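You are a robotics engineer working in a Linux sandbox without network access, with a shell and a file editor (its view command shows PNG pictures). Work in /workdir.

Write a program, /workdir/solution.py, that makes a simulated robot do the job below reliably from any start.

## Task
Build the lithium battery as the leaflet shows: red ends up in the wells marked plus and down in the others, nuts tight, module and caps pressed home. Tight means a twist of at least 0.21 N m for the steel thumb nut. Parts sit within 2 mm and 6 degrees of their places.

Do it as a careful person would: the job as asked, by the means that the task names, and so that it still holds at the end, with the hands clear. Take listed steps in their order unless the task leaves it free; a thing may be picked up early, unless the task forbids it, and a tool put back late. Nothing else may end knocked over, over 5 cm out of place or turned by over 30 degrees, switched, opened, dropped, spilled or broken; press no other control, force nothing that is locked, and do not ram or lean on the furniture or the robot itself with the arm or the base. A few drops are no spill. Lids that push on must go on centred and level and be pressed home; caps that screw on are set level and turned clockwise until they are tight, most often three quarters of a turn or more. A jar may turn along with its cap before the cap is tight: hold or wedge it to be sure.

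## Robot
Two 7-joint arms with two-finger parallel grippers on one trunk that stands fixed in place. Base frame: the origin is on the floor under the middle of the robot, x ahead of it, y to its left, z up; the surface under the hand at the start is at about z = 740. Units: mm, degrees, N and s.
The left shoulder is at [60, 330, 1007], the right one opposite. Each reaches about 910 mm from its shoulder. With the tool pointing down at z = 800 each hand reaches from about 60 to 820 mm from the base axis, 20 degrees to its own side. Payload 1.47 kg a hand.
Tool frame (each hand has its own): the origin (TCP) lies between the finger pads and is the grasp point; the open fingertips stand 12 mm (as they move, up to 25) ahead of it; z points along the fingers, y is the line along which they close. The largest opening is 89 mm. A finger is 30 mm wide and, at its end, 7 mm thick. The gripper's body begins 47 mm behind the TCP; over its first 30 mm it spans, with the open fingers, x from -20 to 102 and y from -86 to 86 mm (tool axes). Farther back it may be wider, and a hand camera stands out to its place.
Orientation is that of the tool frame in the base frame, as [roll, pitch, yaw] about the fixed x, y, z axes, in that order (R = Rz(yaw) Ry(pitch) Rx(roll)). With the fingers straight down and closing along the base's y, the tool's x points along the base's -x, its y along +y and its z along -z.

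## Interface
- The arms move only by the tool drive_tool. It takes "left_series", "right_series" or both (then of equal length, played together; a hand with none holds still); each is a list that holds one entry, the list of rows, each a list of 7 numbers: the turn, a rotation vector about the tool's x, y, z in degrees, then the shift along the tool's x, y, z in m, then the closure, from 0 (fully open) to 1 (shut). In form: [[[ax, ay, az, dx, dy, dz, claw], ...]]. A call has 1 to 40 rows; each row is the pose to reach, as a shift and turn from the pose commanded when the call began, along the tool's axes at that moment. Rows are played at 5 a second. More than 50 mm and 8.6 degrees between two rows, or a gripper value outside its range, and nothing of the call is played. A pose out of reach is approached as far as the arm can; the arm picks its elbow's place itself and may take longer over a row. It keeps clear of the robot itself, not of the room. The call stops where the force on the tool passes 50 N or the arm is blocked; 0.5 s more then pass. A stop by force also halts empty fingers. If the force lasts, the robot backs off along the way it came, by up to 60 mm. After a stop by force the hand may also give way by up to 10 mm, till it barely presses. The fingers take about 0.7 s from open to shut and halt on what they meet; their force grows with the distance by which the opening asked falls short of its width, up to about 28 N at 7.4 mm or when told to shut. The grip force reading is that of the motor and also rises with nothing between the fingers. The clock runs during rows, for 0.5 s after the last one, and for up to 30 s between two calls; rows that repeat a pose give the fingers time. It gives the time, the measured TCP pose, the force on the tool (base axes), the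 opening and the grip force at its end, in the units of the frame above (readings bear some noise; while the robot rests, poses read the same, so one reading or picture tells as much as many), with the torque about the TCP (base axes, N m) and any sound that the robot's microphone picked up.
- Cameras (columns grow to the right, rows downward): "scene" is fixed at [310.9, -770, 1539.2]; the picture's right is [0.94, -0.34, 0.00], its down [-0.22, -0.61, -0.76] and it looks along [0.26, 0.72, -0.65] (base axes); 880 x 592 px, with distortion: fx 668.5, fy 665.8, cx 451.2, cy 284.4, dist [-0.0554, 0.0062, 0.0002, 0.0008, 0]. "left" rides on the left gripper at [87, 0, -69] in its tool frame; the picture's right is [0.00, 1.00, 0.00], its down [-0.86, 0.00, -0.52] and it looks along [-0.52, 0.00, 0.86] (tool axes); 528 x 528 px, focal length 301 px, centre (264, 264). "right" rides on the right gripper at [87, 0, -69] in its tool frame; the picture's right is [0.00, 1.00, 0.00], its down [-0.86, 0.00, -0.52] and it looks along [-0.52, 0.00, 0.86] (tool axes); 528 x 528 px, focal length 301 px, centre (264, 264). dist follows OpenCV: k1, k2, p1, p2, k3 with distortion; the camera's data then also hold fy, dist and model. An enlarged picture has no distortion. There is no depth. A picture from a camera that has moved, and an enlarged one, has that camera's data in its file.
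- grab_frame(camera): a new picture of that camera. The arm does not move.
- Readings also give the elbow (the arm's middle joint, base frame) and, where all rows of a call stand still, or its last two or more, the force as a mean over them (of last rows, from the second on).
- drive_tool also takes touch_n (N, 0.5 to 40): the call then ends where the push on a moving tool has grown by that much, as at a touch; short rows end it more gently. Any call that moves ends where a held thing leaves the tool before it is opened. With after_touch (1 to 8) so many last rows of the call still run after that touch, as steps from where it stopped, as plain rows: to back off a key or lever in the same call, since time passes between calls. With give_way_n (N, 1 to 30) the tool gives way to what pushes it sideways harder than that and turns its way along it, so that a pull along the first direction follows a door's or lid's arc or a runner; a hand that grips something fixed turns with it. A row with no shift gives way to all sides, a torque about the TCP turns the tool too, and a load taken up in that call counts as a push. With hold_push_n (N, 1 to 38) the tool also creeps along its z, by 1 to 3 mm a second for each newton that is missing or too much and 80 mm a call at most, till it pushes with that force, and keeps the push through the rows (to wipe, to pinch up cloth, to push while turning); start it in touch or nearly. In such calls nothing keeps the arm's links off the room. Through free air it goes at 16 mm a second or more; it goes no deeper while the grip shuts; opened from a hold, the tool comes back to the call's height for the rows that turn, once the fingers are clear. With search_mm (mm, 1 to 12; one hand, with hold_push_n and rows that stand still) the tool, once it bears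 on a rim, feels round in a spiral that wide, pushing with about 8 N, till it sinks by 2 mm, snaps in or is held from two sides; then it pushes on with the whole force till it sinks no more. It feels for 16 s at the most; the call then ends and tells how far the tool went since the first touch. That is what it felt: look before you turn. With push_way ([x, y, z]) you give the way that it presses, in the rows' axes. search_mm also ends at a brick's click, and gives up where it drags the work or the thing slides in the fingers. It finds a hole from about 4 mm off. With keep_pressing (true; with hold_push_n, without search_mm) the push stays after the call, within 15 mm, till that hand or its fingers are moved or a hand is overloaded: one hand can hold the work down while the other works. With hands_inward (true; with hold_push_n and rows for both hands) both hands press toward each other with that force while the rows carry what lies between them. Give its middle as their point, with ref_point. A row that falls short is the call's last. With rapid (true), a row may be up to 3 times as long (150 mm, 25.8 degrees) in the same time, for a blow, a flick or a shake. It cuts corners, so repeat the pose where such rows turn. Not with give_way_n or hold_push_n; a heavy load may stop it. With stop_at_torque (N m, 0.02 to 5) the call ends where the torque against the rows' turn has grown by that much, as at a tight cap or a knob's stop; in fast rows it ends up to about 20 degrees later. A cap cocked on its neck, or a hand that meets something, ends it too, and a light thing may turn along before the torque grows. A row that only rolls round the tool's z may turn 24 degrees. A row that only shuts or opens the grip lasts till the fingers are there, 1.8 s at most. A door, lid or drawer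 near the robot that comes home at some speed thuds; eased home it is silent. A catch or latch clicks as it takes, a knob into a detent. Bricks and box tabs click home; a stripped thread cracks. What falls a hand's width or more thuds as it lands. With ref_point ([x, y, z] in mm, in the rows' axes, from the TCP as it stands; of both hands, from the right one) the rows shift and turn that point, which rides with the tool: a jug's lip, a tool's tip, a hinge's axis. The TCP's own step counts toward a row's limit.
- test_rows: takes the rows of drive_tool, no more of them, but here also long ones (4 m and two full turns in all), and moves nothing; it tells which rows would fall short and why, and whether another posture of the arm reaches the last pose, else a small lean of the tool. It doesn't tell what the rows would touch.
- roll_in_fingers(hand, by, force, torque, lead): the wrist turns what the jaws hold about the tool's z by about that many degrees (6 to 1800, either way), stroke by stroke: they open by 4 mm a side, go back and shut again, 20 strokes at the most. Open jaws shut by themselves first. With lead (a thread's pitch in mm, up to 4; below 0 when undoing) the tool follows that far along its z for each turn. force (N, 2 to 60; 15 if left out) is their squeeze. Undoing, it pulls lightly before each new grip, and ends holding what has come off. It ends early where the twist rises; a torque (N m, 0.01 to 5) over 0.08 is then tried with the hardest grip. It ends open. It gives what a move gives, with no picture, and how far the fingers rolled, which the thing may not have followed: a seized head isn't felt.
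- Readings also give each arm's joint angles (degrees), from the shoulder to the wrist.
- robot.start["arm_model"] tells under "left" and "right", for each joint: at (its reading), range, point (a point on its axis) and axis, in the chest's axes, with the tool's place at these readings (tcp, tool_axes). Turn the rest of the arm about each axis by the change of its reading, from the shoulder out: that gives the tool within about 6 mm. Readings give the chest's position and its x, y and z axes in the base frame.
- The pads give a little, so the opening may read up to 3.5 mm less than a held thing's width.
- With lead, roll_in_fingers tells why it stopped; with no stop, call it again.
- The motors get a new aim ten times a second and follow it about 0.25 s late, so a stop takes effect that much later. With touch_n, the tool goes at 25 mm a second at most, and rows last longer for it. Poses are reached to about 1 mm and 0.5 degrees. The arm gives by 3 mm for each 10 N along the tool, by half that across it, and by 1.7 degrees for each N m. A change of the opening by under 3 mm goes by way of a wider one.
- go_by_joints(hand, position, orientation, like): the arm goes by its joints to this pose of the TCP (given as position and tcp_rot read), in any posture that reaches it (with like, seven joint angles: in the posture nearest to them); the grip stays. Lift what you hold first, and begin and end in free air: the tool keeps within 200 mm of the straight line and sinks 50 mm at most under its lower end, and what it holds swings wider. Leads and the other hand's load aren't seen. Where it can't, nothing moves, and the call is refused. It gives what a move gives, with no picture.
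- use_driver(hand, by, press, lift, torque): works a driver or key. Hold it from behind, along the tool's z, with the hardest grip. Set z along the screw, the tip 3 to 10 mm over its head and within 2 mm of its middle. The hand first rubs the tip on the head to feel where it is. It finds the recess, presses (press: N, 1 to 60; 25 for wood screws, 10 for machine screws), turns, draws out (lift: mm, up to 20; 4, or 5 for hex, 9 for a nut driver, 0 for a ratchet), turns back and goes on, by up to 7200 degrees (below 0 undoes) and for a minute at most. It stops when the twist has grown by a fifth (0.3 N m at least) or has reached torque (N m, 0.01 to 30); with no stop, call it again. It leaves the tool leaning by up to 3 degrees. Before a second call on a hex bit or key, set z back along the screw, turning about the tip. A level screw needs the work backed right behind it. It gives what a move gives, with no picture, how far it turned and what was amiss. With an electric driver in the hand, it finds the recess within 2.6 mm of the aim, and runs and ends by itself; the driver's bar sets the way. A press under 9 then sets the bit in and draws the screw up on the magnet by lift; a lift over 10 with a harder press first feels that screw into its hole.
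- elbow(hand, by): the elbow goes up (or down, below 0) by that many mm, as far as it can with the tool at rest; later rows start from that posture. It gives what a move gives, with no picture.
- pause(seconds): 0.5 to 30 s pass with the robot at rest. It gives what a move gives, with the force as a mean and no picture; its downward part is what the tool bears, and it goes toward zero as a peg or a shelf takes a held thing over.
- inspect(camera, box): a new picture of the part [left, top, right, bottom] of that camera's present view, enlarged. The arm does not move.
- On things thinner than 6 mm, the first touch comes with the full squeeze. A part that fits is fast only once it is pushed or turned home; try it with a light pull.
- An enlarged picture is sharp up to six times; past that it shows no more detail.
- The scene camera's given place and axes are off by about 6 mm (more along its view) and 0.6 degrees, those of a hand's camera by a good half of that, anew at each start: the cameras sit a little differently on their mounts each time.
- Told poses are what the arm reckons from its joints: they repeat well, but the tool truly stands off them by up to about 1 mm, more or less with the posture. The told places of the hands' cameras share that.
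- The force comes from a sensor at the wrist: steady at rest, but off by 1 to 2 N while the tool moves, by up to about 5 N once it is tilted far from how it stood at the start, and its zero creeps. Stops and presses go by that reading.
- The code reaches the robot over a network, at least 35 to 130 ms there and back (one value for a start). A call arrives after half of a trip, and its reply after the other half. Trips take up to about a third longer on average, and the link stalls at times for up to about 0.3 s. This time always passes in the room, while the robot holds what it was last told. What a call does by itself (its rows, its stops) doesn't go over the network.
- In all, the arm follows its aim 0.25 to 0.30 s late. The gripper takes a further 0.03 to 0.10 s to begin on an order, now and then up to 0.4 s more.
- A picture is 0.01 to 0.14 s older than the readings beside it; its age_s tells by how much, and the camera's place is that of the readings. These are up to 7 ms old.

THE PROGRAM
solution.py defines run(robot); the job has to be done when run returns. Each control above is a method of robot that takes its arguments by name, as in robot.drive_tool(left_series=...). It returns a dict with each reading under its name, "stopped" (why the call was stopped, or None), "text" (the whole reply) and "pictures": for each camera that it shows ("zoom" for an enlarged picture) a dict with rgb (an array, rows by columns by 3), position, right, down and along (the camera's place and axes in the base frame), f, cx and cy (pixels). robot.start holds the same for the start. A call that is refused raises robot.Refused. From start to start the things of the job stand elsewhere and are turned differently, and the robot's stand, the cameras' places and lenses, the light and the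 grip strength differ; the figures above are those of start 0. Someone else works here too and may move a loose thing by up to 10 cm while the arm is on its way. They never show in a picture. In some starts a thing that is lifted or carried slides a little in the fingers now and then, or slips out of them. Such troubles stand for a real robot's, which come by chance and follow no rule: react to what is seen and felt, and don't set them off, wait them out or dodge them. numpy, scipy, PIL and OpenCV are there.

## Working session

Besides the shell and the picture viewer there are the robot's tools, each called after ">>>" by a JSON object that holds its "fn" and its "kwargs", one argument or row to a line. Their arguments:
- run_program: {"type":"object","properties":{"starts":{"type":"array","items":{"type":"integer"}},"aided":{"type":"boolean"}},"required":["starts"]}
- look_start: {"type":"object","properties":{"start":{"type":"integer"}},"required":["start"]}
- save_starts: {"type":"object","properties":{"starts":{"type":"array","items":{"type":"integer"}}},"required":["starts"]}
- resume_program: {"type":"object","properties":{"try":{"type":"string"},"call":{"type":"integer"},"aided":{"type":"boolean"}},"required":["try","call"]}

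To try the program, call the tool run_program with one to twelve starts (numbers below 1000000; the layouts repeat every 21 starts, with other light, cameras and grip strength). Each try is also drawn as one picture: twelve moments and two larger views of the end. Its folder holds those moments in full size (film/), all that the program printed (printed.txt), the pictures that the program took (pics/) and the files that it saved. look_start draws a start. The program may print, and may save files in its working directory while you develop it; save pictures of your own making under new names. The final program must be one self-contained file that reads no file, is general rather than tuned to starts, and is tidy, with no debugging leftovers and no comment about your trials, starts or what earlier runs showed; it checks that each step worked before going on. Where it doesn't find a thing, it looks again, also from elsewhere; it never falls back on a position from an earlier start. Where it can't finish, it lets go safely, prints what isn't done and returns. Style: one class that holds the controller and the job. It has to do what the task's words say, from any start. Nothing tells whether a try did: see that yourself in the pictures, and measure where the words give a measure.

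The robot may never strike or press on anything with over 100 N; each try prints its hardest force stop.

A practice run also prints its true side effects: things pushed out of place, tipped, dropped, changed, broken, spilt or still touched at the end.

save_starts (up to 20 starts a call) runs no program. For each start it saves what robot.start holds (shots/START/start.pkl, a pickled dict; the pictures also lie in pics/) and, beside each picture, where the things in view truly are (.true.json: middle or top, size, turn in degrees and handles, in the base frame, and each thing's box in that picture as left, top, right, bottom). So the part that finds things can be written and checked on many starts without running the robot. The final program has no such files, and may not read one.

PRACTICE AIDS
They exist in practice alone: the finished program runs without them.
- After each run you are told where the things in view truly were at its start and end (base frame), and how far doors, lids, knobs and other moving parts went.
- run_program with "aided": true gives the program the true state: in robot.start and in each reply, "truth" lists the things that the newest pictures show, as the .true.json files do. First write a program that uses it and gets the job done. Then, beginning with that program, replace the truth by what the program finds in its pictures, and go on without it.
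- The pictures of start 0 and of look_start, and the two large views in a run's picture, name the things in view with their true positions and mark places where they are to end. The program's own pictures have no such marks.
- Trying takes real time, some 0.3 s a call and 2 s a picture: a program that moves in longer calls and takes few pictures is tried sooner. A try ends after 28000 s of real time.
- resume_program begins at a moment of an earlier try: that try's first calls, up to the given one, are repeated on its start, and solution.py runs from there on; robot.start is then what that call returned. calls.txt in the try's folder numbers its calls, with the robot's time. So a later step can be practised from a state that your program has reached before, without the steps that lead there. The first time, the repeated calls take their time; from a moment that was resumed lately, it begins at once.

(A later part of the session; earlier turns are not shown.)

```bash
cd /workdir; cat src/f_plan.py; sed -n 1,290p src/g_job.py
```

```text
    # ------------------------------------------------------------ planning

    def room(self, hand, joints, relief):
        """By how much each posture keeps the arm off the things, the walls and the hooks on the left wall."""
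        points = bones(self.arms[hand], joints)
        above = points[:, 2:7, 2] - under(relief, points[:, 2:7], 45) - 50
        ahead, aside = np.moveaxis(self.walls - points[..., :2], -1, 0) - GIRTHS - WALL_GAPS
        return np.c_[above, ahead, aside - np.interp(ahead, (925, 980), (0, 95))].min(1)

    def spacing(self, hand, joints):
        """By how much each posture keeps the arm off the resting one."""
        apart = length(bones(self.arms[hand], joints)[:, :, None] - self.arms[OTHER[hand]].resting)
        return (apart - np.r_[GIRTHS, [65] * 5] - GIRTHS[:, None] - 30).min((1, 2))

    def effort(self, hand, tools, points, relief, lift):
        """What it costs to come straight down to each tool pose, to take a part and to put one down; inf if it can't."""
        arm, keep = self.arms[hand], np.arange(len(tools))
        for passes in (lambda poses: clearance(relief, poses, points.tips, 2) > -3.5,
                       lambda poses: np.isfinite(postures(arm, poses) + postures(arm, raised(poses, lift)))[:, 0],
                       lambda poses: clearance(relief, poses, points.back, 10) > 5,
                       lambda poses: clearance(relief, poses, points.front, 5) > 3,
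                       lambda poses: self.room(hand, postures(arm, poses), relief) > 0,
                       lambda poses: self.room(hand, postures(arm, raised(poses, lift)), relief) > -10,
                       lambda poses: self.spacing(hand, postures(arm, raised(poses, lift))) > -10):
            keep = keep[passes(tools[keep])] if len(keep) else keep
        costs, tools = np.full((2, len(tools)), np.inf), tools[keep]
        joints = postures(arm, tools).T
        near, *around = (clearance(relief, tools, points.fingers, margin) for margin in (2, 4, 6))
        lean = angle_between(tools[:, :3, 2], -Z) / 55
        cost = (lean + lean ** 3 + 3 * abs(tools[:, 2, 1]) + (joints[0] / 65) ** 4 + (36 / joints[3]) ** 4
                + (joints[4] / 110) ** 2 + (15 / joints[5]) ** 2 + (joints[6] / 130) ** 4
                + (1.5, 0.7) @ (around < np.minimum(near - 3, 1.5)) + 0.25 * np.clip(3.5 - near, 0, 9)
                + 1.5 * (clearance(relief, tools, points.front, 10) < 7)
                + np.maximum(1 - self.spacing(hand, joints.T) / 40, 0))
        for failed in self.failures:
            cost += 4 * (length((tools - failed)[:, :3, 3]) < 25) * (length((tools - failed)[:, :3, :3]).max(1) < 0.4)
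        costs[:, keep] = np.where(near > [[1.5], [-3.5]], cost, np.inf)
        return costs

    @staticmethod
    def twins(kind, pose):
        """The poses that look the same as this one; a round part that lies gets some with a level y axis."""
        if SHAPES[kind].rotary and abs(pose[2, 2]) < 0.97:
            pose = pose @ turned(Z, np.degrees(np.arctan2(pose[2, 1], pose[2, 0])))
        return pose @ TWINS[kind]

    @staticmethod
    def lift(kind, pose):
        """How far a part is raised from a pose before it is carried off."""
        return max(CRUISE - placed(pose, SHAPES[kind].hull)[:, 2].min(), 50)

    def efforts(self, kind, pose, relief, wanted=True, limits=(69, 999), askew=0.62):
        """The costs of holding a part in a pose, by purpose (take, put), twin, hand and grip."""
        self.stay_in_touch()
        askew = 0.87 if kind == "divider" else askew
        twins, tables = self.twins(kind, pose), []
        sizes = np.cumsum([len(way.grips) for way in PINCHES[kind]])
        for way, chosen in zip(PINCHES[kind], np.split(np.broadcast_to(wanted, (2, sizes[-1])), sizes[:-1], 1)):
            upward = np.moveaxis(twins[:, 2, :3] @ way.grips[:, :3, :3], 0, 1)
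            sound = ((-upward[..., 2] > np.cos(np.radians(limits[0]))) & (abs(upward[..., 1]) < askew)
                     & (abs(inverse(way.grips)[:, 0, 3]) < limits[1]))
            tables.append(np.full((2, len(twins), 2, len(way.grips)), np.inf))
            for side, hand in enumerate(HANDS):
                twin, grip = np.nonzero(sound & chosen[side])
                if len(grip):
                    tables[-1][:, twin, side, grip] = way.costs[grip] / 2 + self.effort(
                        hand, twins[twin] @ way.grips[grip], way.points, relief, self.lift(kind, pose))
        return np.concatenate(tables, -1)

    def parks(self, kind, relief, near):
        """Poses in which a part can be set down on free, even ground."""
        model, poses = SHAPES[kind], []
        spots = placed(self.of_kind("tray")[0].pose, lattice(np.arange(-145, 200, 15), np.arange(-450, 451, 15), [0]))
        spots[:, 2] = self.floor(spots)
        ring = turned(Z, np.arange(0, 360, 45))[:, :3, 0]
        spots = spots[(self.floor(spots[:, None] + 22 * ring) == spots[:, 2:]).all(1)
                      & (under(relief, spots, 22) < spots[:, 2] + 1)]
        merit = sum(under(relief, spots, margin) < spots[:, 2] + 13 for margin in (30, 45, 60, 80, 100))
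        merit = merit - length(spots[:, :2] - near[:2]) / 150
        for _ in range(20):
            spot = spots[merit.argmax()]
            merit[length(spots - spot) < 75] = -np.inf
            for turn in PARK_TURNS[kind]:
                pose = shifted(spot - spun(turn, model.hull)[:, 2].min() * Z) @ turn
                points = placed(pose, model.hull)
                if (under(relief, points, 6) < spot[2] + 1).all() and (self.floor(points) == spot[2]).all():
                    poses.append(pose)
        return poses

    def plan(self, things, goal, handicaps=(0,), ahead=(), change=0.7):
        """The first move of the cheapest way that brings one of the things to the goal, with stops if need be.

        `ahead` lists what will have been built by then; given that, the move is always one to a stop.
        `change` is what it costs to begin with the other hand.
        """
        kind = things[0].kind
        relief = relief_of([*ahead, *(thing for thing in self.things if thing.kind != kind or not self.on_holder(thing))])
        finish = self.efforts(kind, goal, relief, limits=LEAN_LIMITS[kind])[0].min(0)
        starts = np.array([self.efforts(kind, thing.pose, self.relief_without(thing))[0].min(0) + handicap
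                           for thing, handicap in zip(things, handicaps)])
        starts[:, HANDS.index(OTHER[self.hand])] += change
        stops, puts, parks, middle = [goal], np.array([finish]), None, (things[np.argmin(handicaps)].pose + goal)[:3, 3] / 2
        for depth, wanted in enumerate((None, np.isfinite(finish) | np.isfinite(starts).any(0), True)):
            if depth:
                parks = parks or self.parks(kind, relief, middle)
                tables = np.array([self.efforts(kind, park, relief, wanted, askew=0.2 if SHAPES[kind].rotary else 0.62).min(1) for park in parks])
                takes, sets = np.moveaxis(tables.reshape(-1, 2, *finish.shape), 1, 0)
                places = np.reshape(parks, (-1, 1, 1, 4, 4))[..., :3, 3]
                sets = sets + length(places - middle) / 400 + 1.5 * (places[..., 0] < self.brink + SAFELY_IN)
                stops, puts = [goal] + parks, np.r_[finish[None], sets + np.inf]
                for _ in range(depth ** 2):
                    puts[1:] = sets + (takes + puts.min(0)).min((1, 2), keepdims=True) + REGRIP_COST
            if ahead:
                puts[0] = np.inf
            totals = starts + puts.min(0)
            if totals.min() < min(handicaps) + 9 + 12 * depth:
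                break
        if not np.isfinite(totals.min()):
            raise NoGrip(f"no way was found to bring the {kind} to its place")
        which, side, grip = np.unravel_index(totals.argmin(), totals.shape)
        stop, only = puts[:, side, grip].argmin(), np.zeros(finish.shape, bool)
        only[side, grip] = True
        relief = self.relief_without(things[which])
        ends = [self.twins(kind, pose)[self.efforts(kind, pose, relief, only)[purpose, :, side, grip].argmin()]
                for purpose, pose in enumerate((things[which].pose, stops[stop]))]
        way, grip = [(way, pose) for way in PINCHES[kind] for pose in way.grips][grip]
        return Record(thing=things[which], hand=HANDS[side], way=way, grip=grip, start=ends[0], end=ends[1],
                      final=stop == 0, cost=totals.min())

    def on_holder(self, thing, margin=10):
        offset = placed(inverse(self.holder.pose), thing.pose[:3, 3])
        return (abs(offset[:2]) < SHAPES["holder"].solids[0, 3:5] + margin).all()

    def relief_without(self, thing):
        return relief_of([other for other in self.things if other is not thing])

    # ------------------------------------------------------------ handling

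    @staticmethod
    def backed_off(tool, distance):
        """The tool pose raised by a distance along the planes of its pads."""
        upward = Z - tool[2, 1] * tool[:3, 1]
        return shifted(distance * upward / upward[2]) @ tool

    def come_down(self, tool, overshoot=0, target=None):
        """Comes down to a tool pose, by touch where anything is near; returns how far short of it the hand ends."""
        points, load = self.outside(), self.load and self.load.thing
        guard = np.clip(10 - clearance(self.relief_without(load), tool[None], points, 10)[0], 15, 110)
        self.move(raised(self.backed_off(tool, min(guard, 30)), max(guard - 30, 0)))
        if target:
            self.expect(target, [self.look_at(target)], 0.4)
        return self.feel(self.backed_off(tool, min(guard, 30)), self.backed_off(tool, -overshoot)) - overshoot

    def draw_back(self):
        """Raises the hand and its load to the height at which it travels."""
        start = self.backed_off(self.tool(), 30)
        self.move(start, raised(start, max(CRUISE - placed(start, self.outside())[:, 2].min(), 15)))

    def skimming(self, stations, end, relief, margin=6):
        """Tool poses that hold the load just clear of everything, for rows of x, y and progress toward a posture."""
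        start = self.read("joint angles")
        tools = tool_of(self.arms[self.hand], start + stations[:, 2:] * (end - start))
        tools[:, :3, 3] = stations * (1, 1, 0) - spun(tools, self.load.pose[:3, 3])
        return raised(tools, SKIM - clearance(relief, tools, self.outside(), margin)[:, None])

    def fits_arm(self, tools, relief):
        """Which tool poses the arm can take without coming near anything."""
        joints = postures(self.arms[self.hand], tools, slack=3)
        fits = np.isfinite(joints[:, 0])
        fits[fits] = (self.room(self.hand, joints[fits], relief) > -10) & (self.spacing(self.hand, joints[fits]) > -20)
        return fits

    def low_way(self, tool, relief):
        """The way to a tool pose on which the load is least high, and least near to other things and the table's edge."""
        end, ends = self.posture(tool), (np.array([self.tool(), tool]) @ self.load.pose)[:, :2, 3]
        spots = np.r_[ends, lattice(*map(np.arange, ends.min(0) - 130, ends.max(0) + 130, (12, 12)))]
        apart = length(spots[2:, None] - ends)
        stations = np.c_[spots, np.r_[0, 1, apart[:, 0] / apart.sum(1)]]
        tools, wider = (self.skimming(stations, end, relief, margin) for margin in (6, 16))
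        heights = placed(tools @ self.load.pose, self.load.thing.shape.hull)[..., 2].min(1)
        risks = (1 + ((heights - self.floor(stations)) / 30) ** 2 + 0.5 * (self.floor(stations) == TABLE)
                 + np.minimum(wider - tools, 30)[:, 2, 3] / 15 + 1e3 * ~self.fits_arm(tools, relief))
        stations = stations[cheapest_route(spots, heights, risks * np.interp(spots[:, 0] - self.brink, (0, SAFELY_IN), (6, 1)))]
        turn = abs(end - self.read("joint angles")).max()
        run = np.r_[0, np.cumsum(length(np.diff(stations, axis=0) * (1, 1, 1.6 * turn + 0.01)))]
        marks = np.linspace(0, run[-1], 2 * int(run[-1] / 13) + 3)
        tools = self.skimming(np.transpose([np.interp(marks, run, column) for column in stations.T]), end, relief)
        tools[:, 2, 3] = maximum_filter1d(tools[:, 2, 3], 5)
        return tools[::2]

    def carry_to(self, tool, above):
        """Carries the load to a height above a tool pose: low and slowly, so that it has not far to fall."""
        relief = self.relief_without(self.load.thing)
        above = max(above, SKIM - clearance(relief, tool[None], self.outside(), 5)[0])
        way = self.low_way(raised(tool, above), relief)
        way[-1, 2, 3] = max(way[-1, 2, 3], tool[2, 3] + above)
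        if not self.fits_arm(way, relief).all():
            self.draw_back()
            self.travel(raised(tool, self.lift(self.load.thing.kind, tool @ self.load.pose)))
            way = []
        self.move(*way, raised(tool, above), step=16)

    def take(self, move, overshoot=0):
        """Grips a part as planned, after a last look at it; with an overshoot the fingertips feel for the ground."""
        thing = move.thing
        self.use(move.hand)
        self.open_to(move.way.opening)
        thing.pose = move.start
        self.travel(raised(thing.pose @ move.grip, self.lift(thing.kind, thing.pose)))
        views = [self.look(), self.look_at(thing)]
        for other in list(self.things):
            if other.kind in PINCHES and length((other.pose - thing.pose)[:3, 3]) < 170 + other.shape.size:
                self.expect(other, views, 0.45 if other is thing else 0.25)
        tool = thing.pose @ move.grip
        self.failures.append(tool)
        thing.examined = False
        if self.come_down(tool, overshoot, thing) > 2.5:
            raise Trouble(f"the fingers met something on their way to the {thing.kind}")
        self.open_to(0)
        if not max(move.way.width - 4.5, 0.8) < self.read("finger_gap") < move.way.width + 2.5:
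            self.forget(thing)
            self.mistaken.append(thing.pose[:3, 3])
            raise Trouble(f"the fingers did not close on the {thing.kind}")
        slack = (inverse(self.tool()) @ tool)[:3, 3] * (1, 0, 1)
        self.load = Record(thing=thing, way=move.way, pose=shifted(slack) @ inverse(move.grip), origin=thing.pose)

    def check_load(self, views):
        """Sees how the part sits in the fingers: as it was gripped, slid down a little, or plainly otherwise.

        The divider shows only its edge and is taken to sit as it was gripped.
        """
        thing, tool = self.load.thing, self.tool()
        if thing.kind == "divider":
            return
        self.forget(thing)
        trials = [varied(thing, pose=self.backed_off(tool, -drop) @ self.load.pose) for drop in (0, 4, 8)]
        for trial in trials:
            self.fit([trial], views, 3, GRIPPED, tool)
        best = max(trials, key=lambda trial: trial.quality + 0.1 * (trial is trials[0]))
        if best.quality < 0.45:
            best.pose = thing.pose
            self.fit([best], views, 10, SLID, tool)
        if best.seen >= 16 and best.quality > 0.7:
            thing.pose, self.load.pose = best.pose, inverse(tool) @ best.pose
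        self.things.append(thing)

    def release(self):
        """Lets go of the load and draws back; returns the part."""
        thing, opening, self.load = self.load.thing, self.load.way.opening, None
        self.failures.pop()
        self.open_to(opening)
        self.draw_back()
        return thing

    def put_down(self, pose):
        self.carry_to(pose @ inverse(self.load.pose), 15)
        self.check_load([self.look_at(self.load.thing)])
        self.come_down(pose @ inverse(self.load.pose), 2)
        self.release().pose = pose

    def attempt(self, *steps):
        """Does each of the steps as far as it goes."""
        for step in steps:
            try:
                step()
            except Trouble as trouble:
                print(f"Trouble: {trouble}")

    def recover(self, trouble):
        """Puts back whatever is held, clears the hand and looks everything over again."""
        print(f"Trouble: {trouble}")
        self.attempt(self.get_clear, self.get_clear, self.let_go, self.find_parts)

    def get_clear(self):
        if self.opening[self.hand] == 0 and not self.load:
            self.open_to(min(self.read("finger_gap") + 12, WIDEST))
        if placed(self.tool(), self.outside())[:, 2].min() < CRUISE - 5:
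            self.draw_back()
        if self.load:
            self.put_down(self.load.origin)

    def choose(self, kind, goal):
        """The next move that brings a part of this kind toward the goal.  What may lie anyhow is examined first."""
        things = self.of_kind(kind)
        if not things:
            raise Trouble(f"no {kind} is in sight")
        for thing in things:
            if not thing.examined and (kind in SMALL_PARTS or kind == "cell" and abs(thing.pose[2, 2]) < 0.95):
                self.examine(thing)
        return self.plan(things, goal, [self.handicap(thing, goal) for thing in things])

    def handicap(self, thing, goal):
        """A cell that lies on the holder goes first, then those the right way up, and of them the nearest."""
        if thing.kind != "cell":
            return 0
        wrong = thing.pose[2, 2] > -0.9 if goal[2, 2] < 0 else thing.pose[2, 2] < -0.9
        return 20 * wrong + 3 * (not self.on_holder(thing, (112, 45))) - 60 * self.on_holder(thing)

    def make_room(self):
        """Moves small parts away from beside the holder while the hand can still get at them."""
        lid = dict(SEATS)["lid"]
        built = Record(pose=self.holder.pose, shape=joined(SHAPES["holder"], SHAPES["lid"], lid))
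        relief = relief_of([built, *self.of_kind("tray"), *self.of_kind("leaflet")])
        for thing in [thing for thing in self.things if thing.kind in SMALL_PARTS]:
            if length((thing.pose - built.pose)[:3, 3]) > 260 or self.efforts(thing.kind, thing.pose, relief)[0].min() < 4:
                continue
            if not thing.examined:
                self.examine(thing)
            try:
                move = self.plan([thing], built.pose @ dict(SEATS)[thing.kind], ahead=[built])
            except NoGrip:
                continue
            self.take(move)
            self.put_down(move.end)

    # ------------------------------------------------------------ parts that have fallen awkwardly

    def retrieve(self, kind, goal):
        """Gets hold of a part that no plain grip fits, or else shoves it to where one does."""
        for thing in self.of_kind(kind):
            if kind == "divider" and self.pinch_edges(thing):
                return self.hand_over(goal)
            if self.shove(thing):
                self.forget(thing)
                raise Trouble(f"the {kind} had to be shoved clear")
        raise Trouble(f"no hand can get at the {kind}")

    def pinch_edges(self, thing):
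        """Picks up a divider that lies flat by its long edges, off its middle; returns whether there is room for it."""
        along = thing.pose[:3, 1]
        level = tool_at(thing.pose[:3, 3], np.degrees(np.arctan2(*along[1::-1])), np.degrees(np.arcsin(along[2])))
        _, across, down = placed(inverse(level) @ thing.pose, thing.shape.hull).T
        width, relief = np.ptp(across), self.relief_without(thing)
        way = Record(width=width, opening=width + 10, points=hand_points(width, width + 10))
        tools = np.vstack([level @ both_ways(shift=(aside, 0, down.max() - 5 - fingertip(width)))
                           for aside in (50, -50, 65, -65, 80, -80)])
        costs = np.array([self.effort(hand, tools, way.points, relief, 140)[0] for hand in HANDS])
        if np.isinf(costs.min()) or width < 45:
            return False
        side, best = np.unravel_index(costs.argmin(), costs.shape)
        self.take(Record(thing=thing, hand=HANDS[side], way=way, start=thing.pose, grip=inverse(thing.pose) @ tools[best]), 9)
        return True

    def hand_over(self, goal):
        """Turns the divider upright in the air, where the other hand takes it by its upper edge; returns that move."""
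        giver, load = self.hand, self.load
        upright = raised(self.holder.pose, 200) @ frame(90 * Z, -60 * X)
        tools = (upright @ TWINS["divider"][:, None] @ ENDWISE).reshape(-1, 4, 4) @ inverse(load.pose)
        self.draw_back()
        tools = tools[self.fits_arm(tools, self.relief_without(load.thing)) & (tools[:, 1, 2] * self.arms[giver].points[1, 1] < 0)]
        if not len(tools):
            raise Trouble("the divider cannot be turned upright")
        self.travel(tools[tools[:, 0, 3].argmax()])
        load.thing.pose = levelled(upright, upright[2, 3])
        solids = np.r_[finger_solids(load.way.width), hand_solids(load.way.width)]
        obstacle = Record(kind="hand", shape=shape("hand", [(solids, [np.zeros((0, 16))])], None, None), pose=self.tool())
        self.things.append(obstacle)
        self.hand, self.load = OTHER[giver], None
        try:
            move = self.plan([load.thing], goal, change=np.inf)
            self.take(move)
        except Trouble:
            self.attempt(self.get_clear, self.rest)
            self.hand, self.load = giver, load
            raise
        finally:
            self.forget(obstacle)
        self.hand, load, self.load = giver, varied(self.load, origin=goal), None
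        self.attempt(partial(self.open_to, WIDEST), lambda: self.move(self.tool() @ shifted(-110 * Z)), self.rest)
        self.hand, self.load = OTHER[giver], load
        return move

    def shove(self, thing):
        """Pushes a part with the shut fingertips to the nearest place where it can be gripped, if there is one."""
        relief, crowded, points = self.relief_without(thing), relief_of(self.things), hand_points(0)
        heading, tilt, lean = lattice(np.arange(0, 360, 15), (-15, 0, 15, 30, 45), (-30, -15, 0, 15, 30)).T
        turns = tool_at(0 * Z, heading, tilt) @ turned(X, lean) @ shifted(-fingertip(0) * Z)
        for distance, angle in lattice((25, 50, 90, 140, 200), np.arange(0, 360, 15)):
            self.stay_in_touch()
            way = turned(Z, angle)[:3, 0]
            steps = shifted(np.outer(np.linspace(0, distance, distance // 12), way))
            if (clearance(relief, steps @ thing.pose, thing.shape.core, 0).min() < 0
                    or way[0] < -0.1 and (steps[-1] @ thing.pose)[0, 3] < self.brink + SAFELY_IN):
                continue
            behind = (spun(thing.pose, thing.shape.hull) @ way).min() - 20
            for hand in HANDS:
                tools = shifted(thing.pose[:3, 3] + behind * way) @ turns
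                costs = self.effort(hand, tools, points, crowded, 100)[0]
                for step in shifted(12 * way) @ steps:
                    tools, costs = tools[costs < np.inf], costs[costs < np.inf]
                    costs += self.effort(hand, step @ tools, points, relief, 100)[0]
                if (costs < np.inf).any() and self.efforts(thing.kind, steps[-1] @ thing.pose, relief)[0].min() < np.inf:
                    tool = tools[costs.argmin()]
                    self.use(hand)
                    self.open_to(1)
                    self.travel(raised(tool, 130))
                    if self.come_down(tool) < 6:
                        self.feel(shifted(12 * way) @ steps[-1] @ tool, force=8)
                    self.failures.append(tool)
                    return True
        return False

    # ------------------------------------------------------------ the job

    def line_up(self, seat):
        """Looks at the holder and at the load, and returns the tool pose that seats the one on the other."""
        views = [self.look(), self.look_at(self.load.thing)]
        self.check_load(views)
        self.find_holder(views)
        return self.holder.pose @ seat @ inverse(self.load.pose)

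    def carry(self, seat, above):
        """Carries the load to a height above its seat, wherever the holder stands by then."""
        tool, self.offered = self.holder.pose @ seat @ inverse(self.load.pose), True
        for _ in range(3):
            self.carry_to(tool, above)
            expected, tool = tool, self.line_up(seat)
            if length((tool - expected)[:3, 3]) < 3.5:
                return tool
        raise Trouble("the holder does not stay in its place")

    def lower_onto(self, seat, above, within, step=4.5):
        """Lowers the load by touch till it is within a height of its seat, trying a little aside if it is not."""
        for nudge in NUDGES:
            tool = shifted(nudge) @ self.carry(seat, above)
```

```bash
cd /workdir; sed -n 290,560p src/g_job.py
```

```text
            tool = shifted(nudge) @ self.carry(seat, above)
            end = raised(tool, -2)
            if (self.feel(raised(tool, above - 2), end, step=step) < within + 2
                    or self.feel(end, force=8, step=1.5) < within + 2):
                return
        raise Trouble(f"the {self.load.thing.kind} does not go into its place")

    def sits(self, kind, seat):
        """Whether a part is seen in its place, from where the hand is or from two more sides; the divider from aside."""
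        thing = Record(kind=kind, shape=SEATED[kind], pose=self.holder.pose @ seat)
        for wish in (None, (0, 0), (0, 55))[kind == "divider":]:
            if wish:
                self.aim(thing.pose[:3, 3], 280, *wish)
            views = [self.look(), self.look_at(thing)]
            self.things.append(thing)
            self.follow(self.holder, views)
            self.forget(thing)
            thing.pose = goal = self.holder.pose @ seat
            there = self.follow(thing, views, 4, (3, 3, 0.3, 2, 2, 2))
            if there and length((thing.pose - goal)[:3, 3]) < 2.5 and angle_between(thing.pose[:3, 2], goal[:3, 2]) < 5:
                return True
        return False

    def confirm(self, thing, seat):
        self.forget(thing)
        if not self.sits(thing.kind, seat):
            raise Trouble(f"the {thing.kind} does not sit in its place")
        self.attach(thing.kind, seat)

    def attach(self, kind, seat):
        """Makes a part in its place a piece of the holder."""
        self.seated.append((kind, seat))
        self.to_come[kind] -= 1
        self.offered = False
        self.holder.shape = joined(self.holder.shape, SEATED[kind], seat)

    def fit_cell(self, seat):
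        self.lower_onto(seat, 32, 4)
        self.confirm(self.release(), seat)

    def fit_divider(self, seat):
        """Sets one corner into its slot first, and slides it against the slot's end so that the other corner clears."""
        for nudge in NUDGES[1:4]:
            tool, free = shifted(nudge) @ self.carry(seat, 50), self.read("ft_force")
            across, along = self.holder.pose[:3, :2].T
            along = along * np.sign(along @ tool[:3, 2] + 1e-3)
            dipped = about(tool, 4 * np.cross(Z, along), self.holder.pose[:3, 3] + 100 * along + 9 * Z)
            if self.feel(*[shifted(height * Z - 3 * along) @ dipped for height in (42, 24)]) > 3:
                continue
            centred = shifted(0.45 * ((self.read("ft_force") - free) @ across) * across)
            dipped, tool = centred @ dipped, centred @ tool
            self.move(shifted(24 * Z + along) @ dipped, shifted(21 * Z + 0.5 * along) @ tool, step=2, dwell=2)
            if self.feel(raised(tool, -1), force=7) < 9:
                return self.confirm(self.release(), seat)
        raise Trouble("the divider does not go into its slots")

    def fit_lid(self, seat):
        self.lower_onto(seat, 26, 2.5)
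        self.confirm(self.release(), seat)

    def fit_module(self, seat):
        self.lower_onto(seat, 20, 12, step=2)
        self.snap_home(seat, 22, search_mm=3)

    def fit_cap(self, seat):
        self.lower_onto(seat, 25, 4, step=3)
        self.snap_home(seat, 15)

    def snap_home(self, seat, force, **options):
        """Presses the load till it snaps; if no snap is heard, the fingertips press it once more."""
        if not self.snaps:
            self.press(force, **options)
        thing = self.release()
        if not self.snaps:
            self.follow(thing, [self.look_at(thing)], 6, LOOSE)
            if length((thing.pose - self.holder.pose @ seat)[:2, 3]) > 3:
                raise Trouble(f"the {thing.kind} has missed its place")
            self.press_top(thing.kind, seat)
        self.confirm(thing, seat)

    def press_top(self, kind, seat):
        """Presses a part home with the shut fingertips."""
        top = (self.holder.pose @ seat)[:3, 3] + SHAPES[kind].hull[:, 2].max() * Z
        self.use_nearer(top)
        tools = tool_at(top, self.bearing(top), np.array([0, 8, 16, 24])) @ shifted(-fingertip(0) * Z)
        tool = tools[np.isfinite(postures(self.arms[self.hand], raised(tools, 60))[:, 0]).argmax()]
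        tool = raised(tool, 15 * abs(tool[2, 0]))
        self.open_to(0)
        self.travel(raised(tool, 40))
        self.move(raised(tool, 14))
        self.feel(raised(tool, -2), step=2)
        self.press(30)
        short = self.tool()[2, 3] - tool[2, 3]
        self.draw_back()
        self.open_to(50)
        if not self.snaps and short > 1.5:
            raise Trouble(f"the {kind} does not snap home")

    def take_over(self, kind, seat):
        """Accepts a part that has got into its place in spite of trouble; returns whether there is one."""
        goal, known = self.holder.pose @ seat, self.things
        self.things = [thing for thing in known if thing.kind != kind or length((thing.pose - goal)[:3, 3]) > 15]
        if kind == "nut" or not self.sits(kind, seat):
            self.things, self.offered = known, False
            return False
        if kind in SMALL_PARTS:
            self.press_top(kind, seat)
        self.attach(kind, seat)
        return True

    def bring(self, kind, seat):
        """Brings one part into its place, by way of stops if need be."""
        if self.offered and self.take_over(kind, seat):
            return None
        for _ in range(8):
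            goal = raised(self.holder.pose @ seat, 6 * (kind == "divider"))
            try:
                move = self.choose(kind, goal)
                self.take(move)
            except NoGrip:
                move = self.retrieve(kind, goal)
            if move.final:
                self.snaps = 0
                return getattr(self, "fit_" + kind.split()[-1])(seat @ inverse(goal) @ move.end)
            self.put_down(move.end)
        raise Trouble(f"the {kind} was set down too often")

    # ------------------------------------------------------------ nuts

    def round_nut(self, centre):
        """The tool pose round a nut, wound back for a clockwise stroke."""
        return tool_at(centre + 22.8 * Z, self.bearing(centre) + STROKE / 2)

    def roll(self, angle, gap, pace=23.9, **options):
        """Sets the fingers, and then rolls the tool about its z; clockwise it follows the thread."""
        angles = np.linspace(0, angle, int(abs(angle) / pace) + 2)
        return self.drive(np.outer(angles, [0, 0, 1, 0, 0, PITCH / 360 * (angle > 0)]), gap, **options)

    def stroke(self, angle, gap=23, **options):
        """Turns the nut between the fingers, opens them and winds back; returns whether the turn was stopped."""
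        start = self.aimed[self.hand]
        stopped = self.roll(angle, gap, **options)["stopped"]
        self.roll(60 - (turn_of(inverse(start) @ self.aimed[self.hand])[2] + 60) % 360, NUT_OPENING)
        return stopped

    def fit_nut(self, seat):
        """Sets a nut on its stud and turns it till the thread holds it against a light pull."""
        goal = self.holder.pose @ seat
        winding = turn_of(self.round_nut(goal[:3, 3]) @ self.load.pose @ inverse(goal))[2]
        self.lower_onto(raised(seat, THREAD_LENGTH) @ turned(Z, winding), 14, 5, step=2)
        self.press(5, search_mm=3)
        load, self.load = self.load, None
        self.stroke(STROKE, 0, pace=8, hold_push_n=2, ref_point=load.pose[:3, 3].tolist())
        tool = self.round_nut(load.thing.pose[:3, 3])
        for _ in range(3):
            self.move(tool)
            self.stroke(STROKE, hold_push_n=2)
            self.move(tool)
            self.open_to(0)
            if self.move(raised(tool, 3), step=0.5, dwell=2, touch_n=3):
                self.open_to(NUT_OPENING)
                self.draw_back()
                self.forget(load.thing)
                return self.attach("nut", seat)
            self.feel(raised(tool, -1), step=1)
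            self.open_to(NUT_OPENING)
        self.open_to(0)
        self.load, load.pose = load, inverse(tool) @ shifted(load.thing.pose[:3, 3])
        raise Trouble("the nut does not take the thread")

    def gauge_nut(self, seat):
        """Looks at a nut on its stud from two sides; returns its middle and how far it is above the lid."""
        for _ in range(3):
            centre, views = (self.holder.pose @ seat)[:3, 3], []
            if np.isnan(postures(self.arms[self.hand], raised(self.round_nut(centre), 50))[0]):
                self.use(OTHER[self.hand])
            self.open_to(NUT_OPENING)
            for turn in (180, 0):
                self.travel(raised(self.round_nut(centre), 50) @ turned(Z, turn))
                views += [self.look(), self.look(centre, 50)]
            self.find_holder(views)
            lid, nut = (Record(kind=kind, shape=SHAPES[kind], pose=self.holder.pose @ pose)
                        for kind, pose in (("lid", dict(SEATS)["lid"]), ("nut", raised(seat, 3))))
            if (length(nut.pose[:3, 3] - centre) < 15 and self.follow(lid, views, 3, (1, 1, 1, 1, 0.3, 1))
                    and self.follow(nut, views, 6, (1, 1, 6, 1, 1, 0.1))):
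                return nut.pose[:3, 3], (inverse(lid.pose) @ nut.pose)[2, 3] + LID_SEAT - seat[2, 3]
        raise Trouble("the nut cannot be seen on its stud")

    def run_down(self, seat):
        """Turns a nut till it is just above the lid: one nut alone would lever the lid's other end up."""
        for _ in range(5):
            centre, gap = self.gauge_nut(seat)
            if gap < 1.3:
                return
            self.come_down(self.round_nut(centre))
            angle = (gap - 0.75) / PITCH * 360
            for share in np.diff(np.r_[0:angle:STROKE, angle]):
                self.stroke(share)
            self.draw_back()
        raise Trouble("the nut does not run down")

    def twist(self):
        """The greatest steady twist that the nut stands while the pads creep over one of its teeth."""
        start, loose, twists = self.aimed[self.hand], self.read("moment")[2], [0]
        while len(twists) < 13 and max(twists) < FIRM - 0.04:
            self.drive([[0, 0, 0, 0, 0, 0]] + [[0, 0, 3, 0, 0, 0]] * 3, 0)
            twists.append(self.read("moment")[2] - loose)
        self.open_to(NUT_OPENING)
        self.move(start)
        return max(twists)

    def tighten(self, seat):
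        """Turns a nut till it bears, then as firmly as the fingers can, and feels that it is tight."""
        self.come_down(self.round_nut(self.gauge_nut(seat)[0]))
        for _ in range(5):
            if self.stroke(STROKE, 0, pace=8, stop_at_torque=BEARING):
                break
        for _ in range(3):
            self.stroke(STROKE, 0, pace=8, stop_at_torque=FIRM)
            if self.twist() > TIGHT:
                return self.draw_back()
        raise Trouble("the nut does not get tight")

    # ------------------------------------------------------------ the whole

    def persist(self, step, *arguments):
        for _ in range(8):
            try:
                return step(*arguments)
            except Trouble as trouble:
                self.recover(trouble)
        raise Trouble("a step failed again and again")

    def steps(self):
        """The job in the leaflet's order: what each step achieves, its method and its arguments."""
        first, second = (seat for kind, seat in SEATS if kind == "nut")
        steps = []
        for kind, seat in SEATS:
            steps += [("", self.make_room)] * (kind == "cell")
            steps += [(f"{kind} in its place", self.bring, kind, seat)]
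            steps += [("nut run down", self.run_down, seat)] * (kind == "nut")
            steps += [("nut tight", self.tighten, each) for each in (second, first, second) if seat is second]
        return steps

    def let_go(self):
        """Sets down what is still held, right below the hand."""
        if self.load:
            tool = self.tool()
            self.feel(raised(tool, TABLE - placed(tool, self.outside())[:, 2].min()), step=9)
            self.release()

    def build(self):
        steps = self.steps()
        self.attempt(self.unfold)
        try:
            self.find_station()
            self.persist(self.find_parts)
            for name, *step in steps[len(self.done):]:
                self.persist(*step)
                self.done.append(name)
        except Trouble as trouble:
            left = Counter(name for name, *_ in steps[len(self.done):] if name)
            print(f"Stopped, as {trouble}.  Not done:", ", ".join(f"{name} ({count} x)" for name, count in left.items()))
        self.attempt(self.get_clear, self.let_go, self.rest)


def run(robot):
    BatteryBuilder(robot).build()
```

```bash
cd /workdir; cat src/d_find.py src/e_look.py
```

```text
    def floor(self, points):
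        """The height of the bare table or tray under points."""
        board, on_tray = SHAPES["tray"].solids[0], np.ones(points.shape[:-1], bool)
        for tray in self.of_kind("tray"):
            on_tray = (abs(placed(inverse(tray.pose), points)[..., :2]) < board[3:5]).all(-1)
        return TABLE + 2 * board[5] * on_tray

    def of_kind(self, kind):
        return [thing for thing in self.things if thing.kind == kind]

    def forget(self, thing):
        self.things = [other for other in self.things if other is not thing]

    def stands_out(self, model, spots, view):
        """How much more of the model's cue colour each spot shows than its surroundings."""
        self.stay_in_touch()
        around, back = turned(Z, np.arange(0, 360, 45))[:, :3, 0], inverse(self.camera(view))
        probes = np.r_[[0 * Z], around[::2] * model.step, around * 1.25 * model.size]
        points, strength = placed(back, spots), np.zeros(len(spots))
        inside = np.flatnonzero(np.isfinite(self.colours(view, points)[:, 0]))
        for batch in np.array_split(inside, len(inside) // 20000 + 1):
            values = self.colours(view, points[batch, None] + spun(back, probes))
            steps = self.contrast(values[:, :5, None] - values[:, None, 5:], model.cue)
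            strength[batch] = np.nan_to_num(np.sort(steps, -1)[..., 2]).max(-1)
        return strength

    def patch(self, model, views):
        """The level pose whose y runs along the points that show a model's cue colour from several places."""
        spots = lattice(*map(np.arange, (self.brink, self.walls[1] - 1300, TABLE), (*self.walls, CRUISE), (6, 6, 6)))
        votes = np.zeros(len(spots))
        for last, view in zip([None, *views], views):
            if not last or length((view.tool - last.tool)[:3, 3]) > 1:
                colours = self.colours(view, placed(inverse(self.camera(view)), spots)) - np.nanmedian(view.image, (0, 1))
                votes += np.nan_to_num(np.interp(colours @ model.cue, (0.4, 0.45), (-0.5, 1)))
        spots = spots[votes >= min(2, np.partition(votes, -20)[-20])]
        spots = spots[np.argsort(length(spots - np.median(spots, 0)))[:len(spots) * 19 // 20]]
        x, y = np.linalg.eigh(np.cov(spots[:, :2].T))[1][:, 0]
        return frame(np.degrees(np.arctan2(y, x)) * Z, spots.mean(0))

    def spots(self, model, centre, radius, home):
        """The places near a point where a thing may rest on the floor or, if it has fallen, have its middle."""
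        spots = lattice(*[c + np.arange(-r, r + 1, model.step) for c, r in zip(centre, np.resize(radius, 2))], [0.0])
        spots = spots[spots[:, 0] > self.brink + 5]
        if model.haunt:
            spots = spots[(abs(placed(inverse(home), spots))[:, :2] < model.haunt).all(1)]
        floor = self.floor(spots) if model.kind not in ("tray", "leaflet") else np.full(len(spots), TABLE)
        relief = relief_of([thing for thing in self.things if not (model.fallen and thing.kind == "leaflet")])
        if not model.fallen:
            return (spots + np.outer(floor, Z))[(under(relief, spots, 6) < floor + 12.5) | (model.cue is None)]
        supports = np.array([under(relief, spots, int(share * model.size)) for share in (0, 0.3, 0.6, 1)])
        heights, levels = -spun(model.rests, model.hull)[..., 2].min(1), np.arange(TABLE, CRUISE + 20, model.step)
        above = levels - supports[..., None]
        held = ((above > heights.min() - model.step / 2) & (above < heights.max() + model.step / 2)).any(0)
        spot, level = np.nonzero(held & (supports[-1] > floor + 2)[:, None])
        return spots[spot] + np.outer(levels[level], Z)

    def candidates(self, model, views, centre, radius):
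        """Spots and turns in which a thing may rest, how well each pair explains the views, and each spot's promise."""
        known = [(thing.kind, placed(thing.pose, corners)) for thing in self.things for corners in thing.shape.corners
                 if not (model.fallen and thing.kind in BASES)]
        known = [points for name, points in known if name != "tray" or points[:, 2].max() > TRAY_TOP + 8]
        views = [self.blanked(view, known) for view in views]
        home = np.eye(4) if not model.haunt else self.holder.pose if model.cue is None else self.patch(model, views)
        spots, turns = self.spots(model, centre, radius, home), home @ model.rests
        turns[:, :2, 3], cues = 0, np.ones(len(spots))
        turns[:, 2, 3] = 0 if model.fallen else -spun(turns, model.hull)[..., 2].min(1)
        if model.cue is not None and len(spots):
            alike = [placed(self.holder.pose @ seat, model.hull) for kind, seat in self.seated if kind == model.kind]
            cues = [self.stands_out(model, spots + turns[:, 2, 3].mean() * Z, self.blanked(view, alike)) for view in views]
            cues = np.sort(cues, 0)[-2:].sum(0)
            best = np.argsort(-cues)[:min(200000 // len(turns), (cues > 0.3).sum())]
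            spots, cues = spots[best], cues[best]
        scores = self.evidence(model, turns, spots, views, 0.7 * model.step)
        return spots, turns, scores, scores.max(1) * np.sqrt(np.clip(cues, 1, 6))

    def trials(self, model, views, count, spots, turns, scores, promise):
        """The best fit in each of the most promising places."""
        trials, axes = [], turns[:, :3, [2] if model.rotary else [0, 2]].swapaxes(1, 2)
        for tries in range(14 + 2 * count):
            enough = tries > (1 if model.size > 100 else 2 + 2 * count) and sum(t.quality > 0.7 for t in trials) >= count
            if enough or promise.max(initial=0) < 0.1:
                break
            near = np.flatnonzero(length(spots - spots[promise.argmax()]) < 0.5 * model.size + 2 * model.step)
            local, least, rivals = scores[near], 0.6 * scores[near].max(), []
            scores[near], promise[near] = 0, 0
            while len(rivals) < (6 if count < 3 else 3) and local.max() > least:
                spot, turn = np.unravel_index(local.argmax(), local.shape)
                rivals.append(self.polish(model, shifted(spots[near[spot]]) @ turns[turn], views))
                same_place = length((spots[near] - spots[near[spot]]) * (1, 1, 3)) < 30
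                local[np.ix_(same_place, angle_between(axes, axes[turn]).max(1) < min(9 * model.step, 32))] = 0
            trials += sorted(filter(self.possible, rivals), key=lambda thing: thing.merit)[-1:]
        return trials

    def search(self, models, views, centre, radius, count=1):
        """Up to `count` further things like one of the models that the views show within `radius` of a point."""
        found, trials = [], []
        for model in models:
            trials += self.trials(model, views, count, *self.candidates(model, views, centre, radius))
        for trial in trials:
            trial.merit *= 0.4 ** sum(length(trial.pose[:3, 3] - place) < 15 for place in self.mistaken)
        for trial in sorted(trials, key=lambda trial: -trial.merit):
            if len(found) < count and not any(self.overlap(trial, thing) for thing in found):
                found.append(trial)
        return found

    def models(self, kind):
        """The ways to look for a thing: once the work has begun, a part may also have fallen anyhow."""
        if self.surveys > 1 and kind in FALLEN:
            return [SHAPES[kind], FALLEN[kind]] + [TOPPLED] * (kind == "divider")
        return [SHAPES[kind]]

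    def polish(self, model, pose, views):
        """Refines a rough pose on its rest, or off it where that fits clearly better."""
        spots = pose[:3, 3] + lattice(*[np.linspace(-0.6, 0.6, 5) * model.step] * 2, [0])
        turns = turned(Z, np.linspace(-1, 1, 7) * np.degrees(1.2 * model.step / model.size)) @ shifted(-pose[:3, 3]) @ pose
        scores = self.evidence(model, turns, spots, views, 0.4 * model.step)
        spot, turn = np.unravel_index(scores.argmax(), scores.shape)
        thing = Record(kind=model.kind, shape=model, pose=shifted(spots[spot]) @ turns[turn], examined=False)
        self.fit([thing], views, *((model.step, LOOSE) if model.fallen else (0.6 * model.step, RESTING)))
        if model.kind in FALLEN and 0.25 < thing.quality < 0.85:
            leaning = varied(thing)
            self.fit([leaning], views, model.step, LOOSE)
            if leaning.quality > max(thing.quality + 0.12, 0.6):
                return leaning
        return thing

    def possible(self, thing):
        return (thing.quality > 0.45 and thing.seen > 12 and thing.pose[0, 3] > self.brink
                and not any(self.overlap(thing, other) for other in self.things))

    @staticmethod
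    def overlap(thing, other):
        """Whether a good part of a thing lies inside another; the thin lid is given some room below it."""
        points = placed(inverse(other.pose) @ raised(thing.pose, 5 * (thing.kind == "lid")), thing.shape.core)
        solids = other.shape.solids[:1 if other.kind == "tray" else None, None]
        offsets = abs(points - solids[..., :3]) / solids[..., 3:6]
        inside = (offsets < 1).all(-1) & (length(offsets[..., :2]) * solids[..., 6] < 1)
        return inside.any(0).mean() > 0.12


    def follow(self, thing, views, reach=4, doubt=RESTING, axes=np.eye(4), least=0.5):
        """Refits a thing where it was.  True if it is there, False if not, None if the views show too little of it."""
        before = thing.pose
        self.fit([thing], views, reach, doubt, axes)
        if thing.seen < 16 or thing.quality < least:
            thing.pose = before
        return None if thing.seen < 16 else bool(thing.quality >= least)

    def expect(self, thing, views, least):
        if self.follow(thing, views, least=least) is False:
            self.forget(thing)
            raise Trouble(f"the {thing.kind} is not where it was")

    # ------------------------------------------------------------ looking around

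    def look(self, centre=None, radius=None):
        """A view from the working hand's camera, enlarged to a ball around a point if one is given."""
        if not self.settled:
            self.call("pause", seconds=0.5)
        eye = self.eye[self.hand]
        middle, half = np.full(2, eye.half), eye.half
        if centre is not None:
            local = placed(inverse(self.tool() @ eye.pose @ self.mount[self.hand]), centre)
            half = int(np.clip(eye.f * radius / local[2], eye.half / 6, eye.half))
            middle = np.clip(middle + local[:2] * eye.f / local[2], half, 2 * eye.half - half).round()
        box = np.r_[middle - half, middle + half].astype(int).tolist()
        picture = self.call("inspect", camera=self.hand, box=box)["pictures"]["zoom"]
        return self.make_view(picture, self.hand, self.tool(), float(self.read("finger_gap")))

    def look_at(self, thing, margin=30):
        return self.look(thing.pose[:3, 3], thing.shape.size + margin)

    def bearing(self, point):
        """The heading in which the arm stretches out toward a point."""
        return np.degrees(np.arctan2(*(point - self.arms[self.hand].points[1])[1::-1]))

    def aim(self, target, distance, heading, tilt, thing=None):
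        """Points the camera at a target from a free and unhidden place, near to a wished heading and tilt.

        The heading counts from the way that the arm stretches out.
        """
        arm, eye, relief = self.arms[self.hand], self.eye[self.hand].pose, self.relief_without(thing)
        choices = lattice(np.arange(-120, 121, 15), np.arange(-15, 61, 7.5))
        tools = tool_at(target, self.bearing(target) + choices[:, 0], choices[:, 1]) @ shifted(-placed(eye, distance * Z))
        joints = postures(arm, tools)
        tools, choices, joints = (values[np.isfinite(joints[:, 0])] for values in (tools, choices, joints))
        sight = np.linspace(target, (tools @ eye)[:, :3, 3], 40)[3:]
        free = ((clearance(relief_of(self.things), tools, self.outside(), 20) > 25)
                & (self.room(self.hand, joints, relief) > 10) & (self.spacing(self.hand, joints) > 10))
        if not free.any():
            raise Trouble(f"the {self.hand} camera cannot be aimed at {target.round()}")
        cost = length((choices - (heading, tilt)) / (30, 15)) + 4 * (under(relief, sight, 8) > sight[..., 2]).any(0)
        self.travel(tools[free][cost[free].argmin()])

    def use_nearer(self, point):
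        if length((point - self.arms[self.hand].points[1])[:2]) > 560:
            self.use(min(HANDS, key=lambda hand: length(point - self.arms[hand].points[1])))

    def unfold(self):
        """Takes both arms out of their first postures, the left one away from the wall beside it."""
        self.hand = "right"
        self.go(postures(self.arms["right"], tool_at((450, -200, 1190), 0, 10)))
        self.hand = "left"
        self.go(self.read("joint angles") + (20, 0, 0, 0, 0, 0, 30))
        self.go(postures(self.arms["left"], tool_at((520, 200, 1100))))
        self.go(self.arms["left"].rest)

    def find_station(self):
        """Finds the holder and its lid, and calibrates the cameras on them."""
        self.hand, views = "right", []
        for place in ((450, -200, 1190), (560, -60, 1150), (400, 0, 1150), (600, -250, 1150)):
            if views:
                self.travel(tool_at(place, 0, 10))
            views.append(self.look())
            self.things = []
            for holder in self.search([SHAPES["holder"]], views, (590, -10), 200):
                self.things = [holder]
                self.things += self.search([SHAPES["lid"]], views, placed(holder.pose, -160 * X)[:2], 170)
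            if len(self.things) == 2:
                break
        else:
            raise Trouble("the holder and its lid were not found")
        self.holder, lid = self.things
        self.walls, self.brink = self.holder.pose[:2, 3] + (415, 655), self.holder.pose[0, 3] - 285
        for hand in HANDS[::-1]:
            self.use(hand)
            views = []
            for thing, heading, tilt in ((lid, 90, 7), (lid, 0, 0), (self.holder, 0, 38), (lid, -90, 7)):
                self.aim(thing.pose[:3, 3] + 20 * Z, 330, heading, tilt, thing)
                views.append(self.look_at(thing, 60))
            for reach in (10, 4):
                for thing in self.things:
                    thing.pose = levelled(thing.pose, TRAY_TOP)
                self.fit(self.things, views, reach, RESTING, hand=hand)
            self.align_readings(views)

    def align_readings(self, views):
        """Splits the offset between told camera and told tool into the camera's place and a bias of the readings."""
        slopes = np.vstack([np.c_[view.tool[:3, :3], X, Y] for view in views])
        offsets = np.concatenate([(view.told - view.tool)[:3, 3] for view in views])
        self.eye[self.hand].pose[:3, 3], self.bias[self.hand][:2] = np.split(np.linalg.lstsq(slopes, offsets)[0], [3])

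    def survey(self):
        """Looks over the table, from other places each time, and returns the things that it newly finds."""
        aside, wishes = SURVEYS[self.surveys % len(SURVEYS)]
        self.surveys += 1
        views, middle = [], self.holder.pose[:3, 3] - 55 * X
        for tray in self.of_kind("tray"):
            middle = tray.pose[:3, 3] + 20 * X
        for hand in (self.hand, OTHER[self.hand]):
            self.use(hand)
            self.open_to(WIDEST)
            centre = middle + np.sign(self.arms[hand].points[1, 1]) * aside * Y
            for heading, tilt in wishes:
                self.aim(centre + 90 * Z, 450, heading, tilt)
                views += [self.look()] + [self.look(centre + offset, 140) for offset in lattice((-120, 120), (-120, 120), [0])]
        for thing in list(self.things):
            if thing is not self.holder and self.follow(thing, views) is False:
                self.forget(thing)
        known = list(self.things)
        for kind, count in self.to_come.items():
            offset, radius = {"tray": (-20, 130), "leaflet": (240, (90, 350))}.get(kind, (0, (270, aside + 275)))
            if kind == "holder":
                self.attempt(partial(self.find_holder, views))
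            elif len(self.of_kind(kind)) < count:
                self.things += self.search(self.models(kind), views, (middle + offset * X)[:2], radius,
                                           count - len(self.of_kind(kind)))
        return [thing for thing in self.things if all(thing is not other for other in known)]

    def find_parts(self):
        """Surveys the table till all parts are known, three times at most.  What turns up late is examined."""
        for _ in range(3):
            for thing in self.survey():
                if self.surveys > 1 and thing.kind in FALLEN:
                    self.attempt(partial(self.examine, thing))
            if all(len(self.of_kind(kind)) == count for kind, count in self.to_come.items()):
                return
        if not self.of_kind("tray"):
            raise Trouble("the tray was not found")

    def find_holder(self, views):
        """Follows the holder with all that is built on it, and looks around for it if it has been moved."""
        self.holder.pose = levelled(self.holder.pose, TRAY_TOP)
        there = self.follow(self.holder, views)
        if there is False:
            self.forget(self.holder)
            found = self.search([self.holder.shape], views, self.holder.pose[:2, 3], 130)
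            self.things.append(self.holder)
            if not found:
                raise Trouble("the holder is not where it was")
            self.holder.pose = found[0].pose
        return there is not None

    def examine(self, thing):
        """Finds out from close by how a small part lies."""
        place, views = thing.pose[:3, 3], []
        self.use_nearer(place)
        self.forget(thing)
        for wishes, least in ((((50, 0), (-50, 0)), 0.78), (((-110, 7), (0, 45), (110, 7)), 0.52)):
            for heading, tilt in wishes:
                self.aim(place, 250, heading, tilt)
                views.append(self.look(place, thing.shape.size + 45))
            self.fit([thing], views, 4, LOOSE)
            models = self.models(thing.kind) + [refined(SHAPES[thing.kind])]
            rivals = [rival for model in models for rival in self.search([model], views, place[:2], 20)]
            for rival in sorted(rivals, key=lambda rival: rival.quality)[-1:]:
                if rival.quality > thing.quality - 0.12:
                    thing.pose, thing.quality, thing.seen = rival.pose, rival.quality, rival.seen
            if thing.quality > least and self.possible(thing):
                thing.examined = True
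                return self.things.append(thing)
        self.mistaken.append(place)
        raise Trouble(f"the {thing.kind} is not where it was")
```

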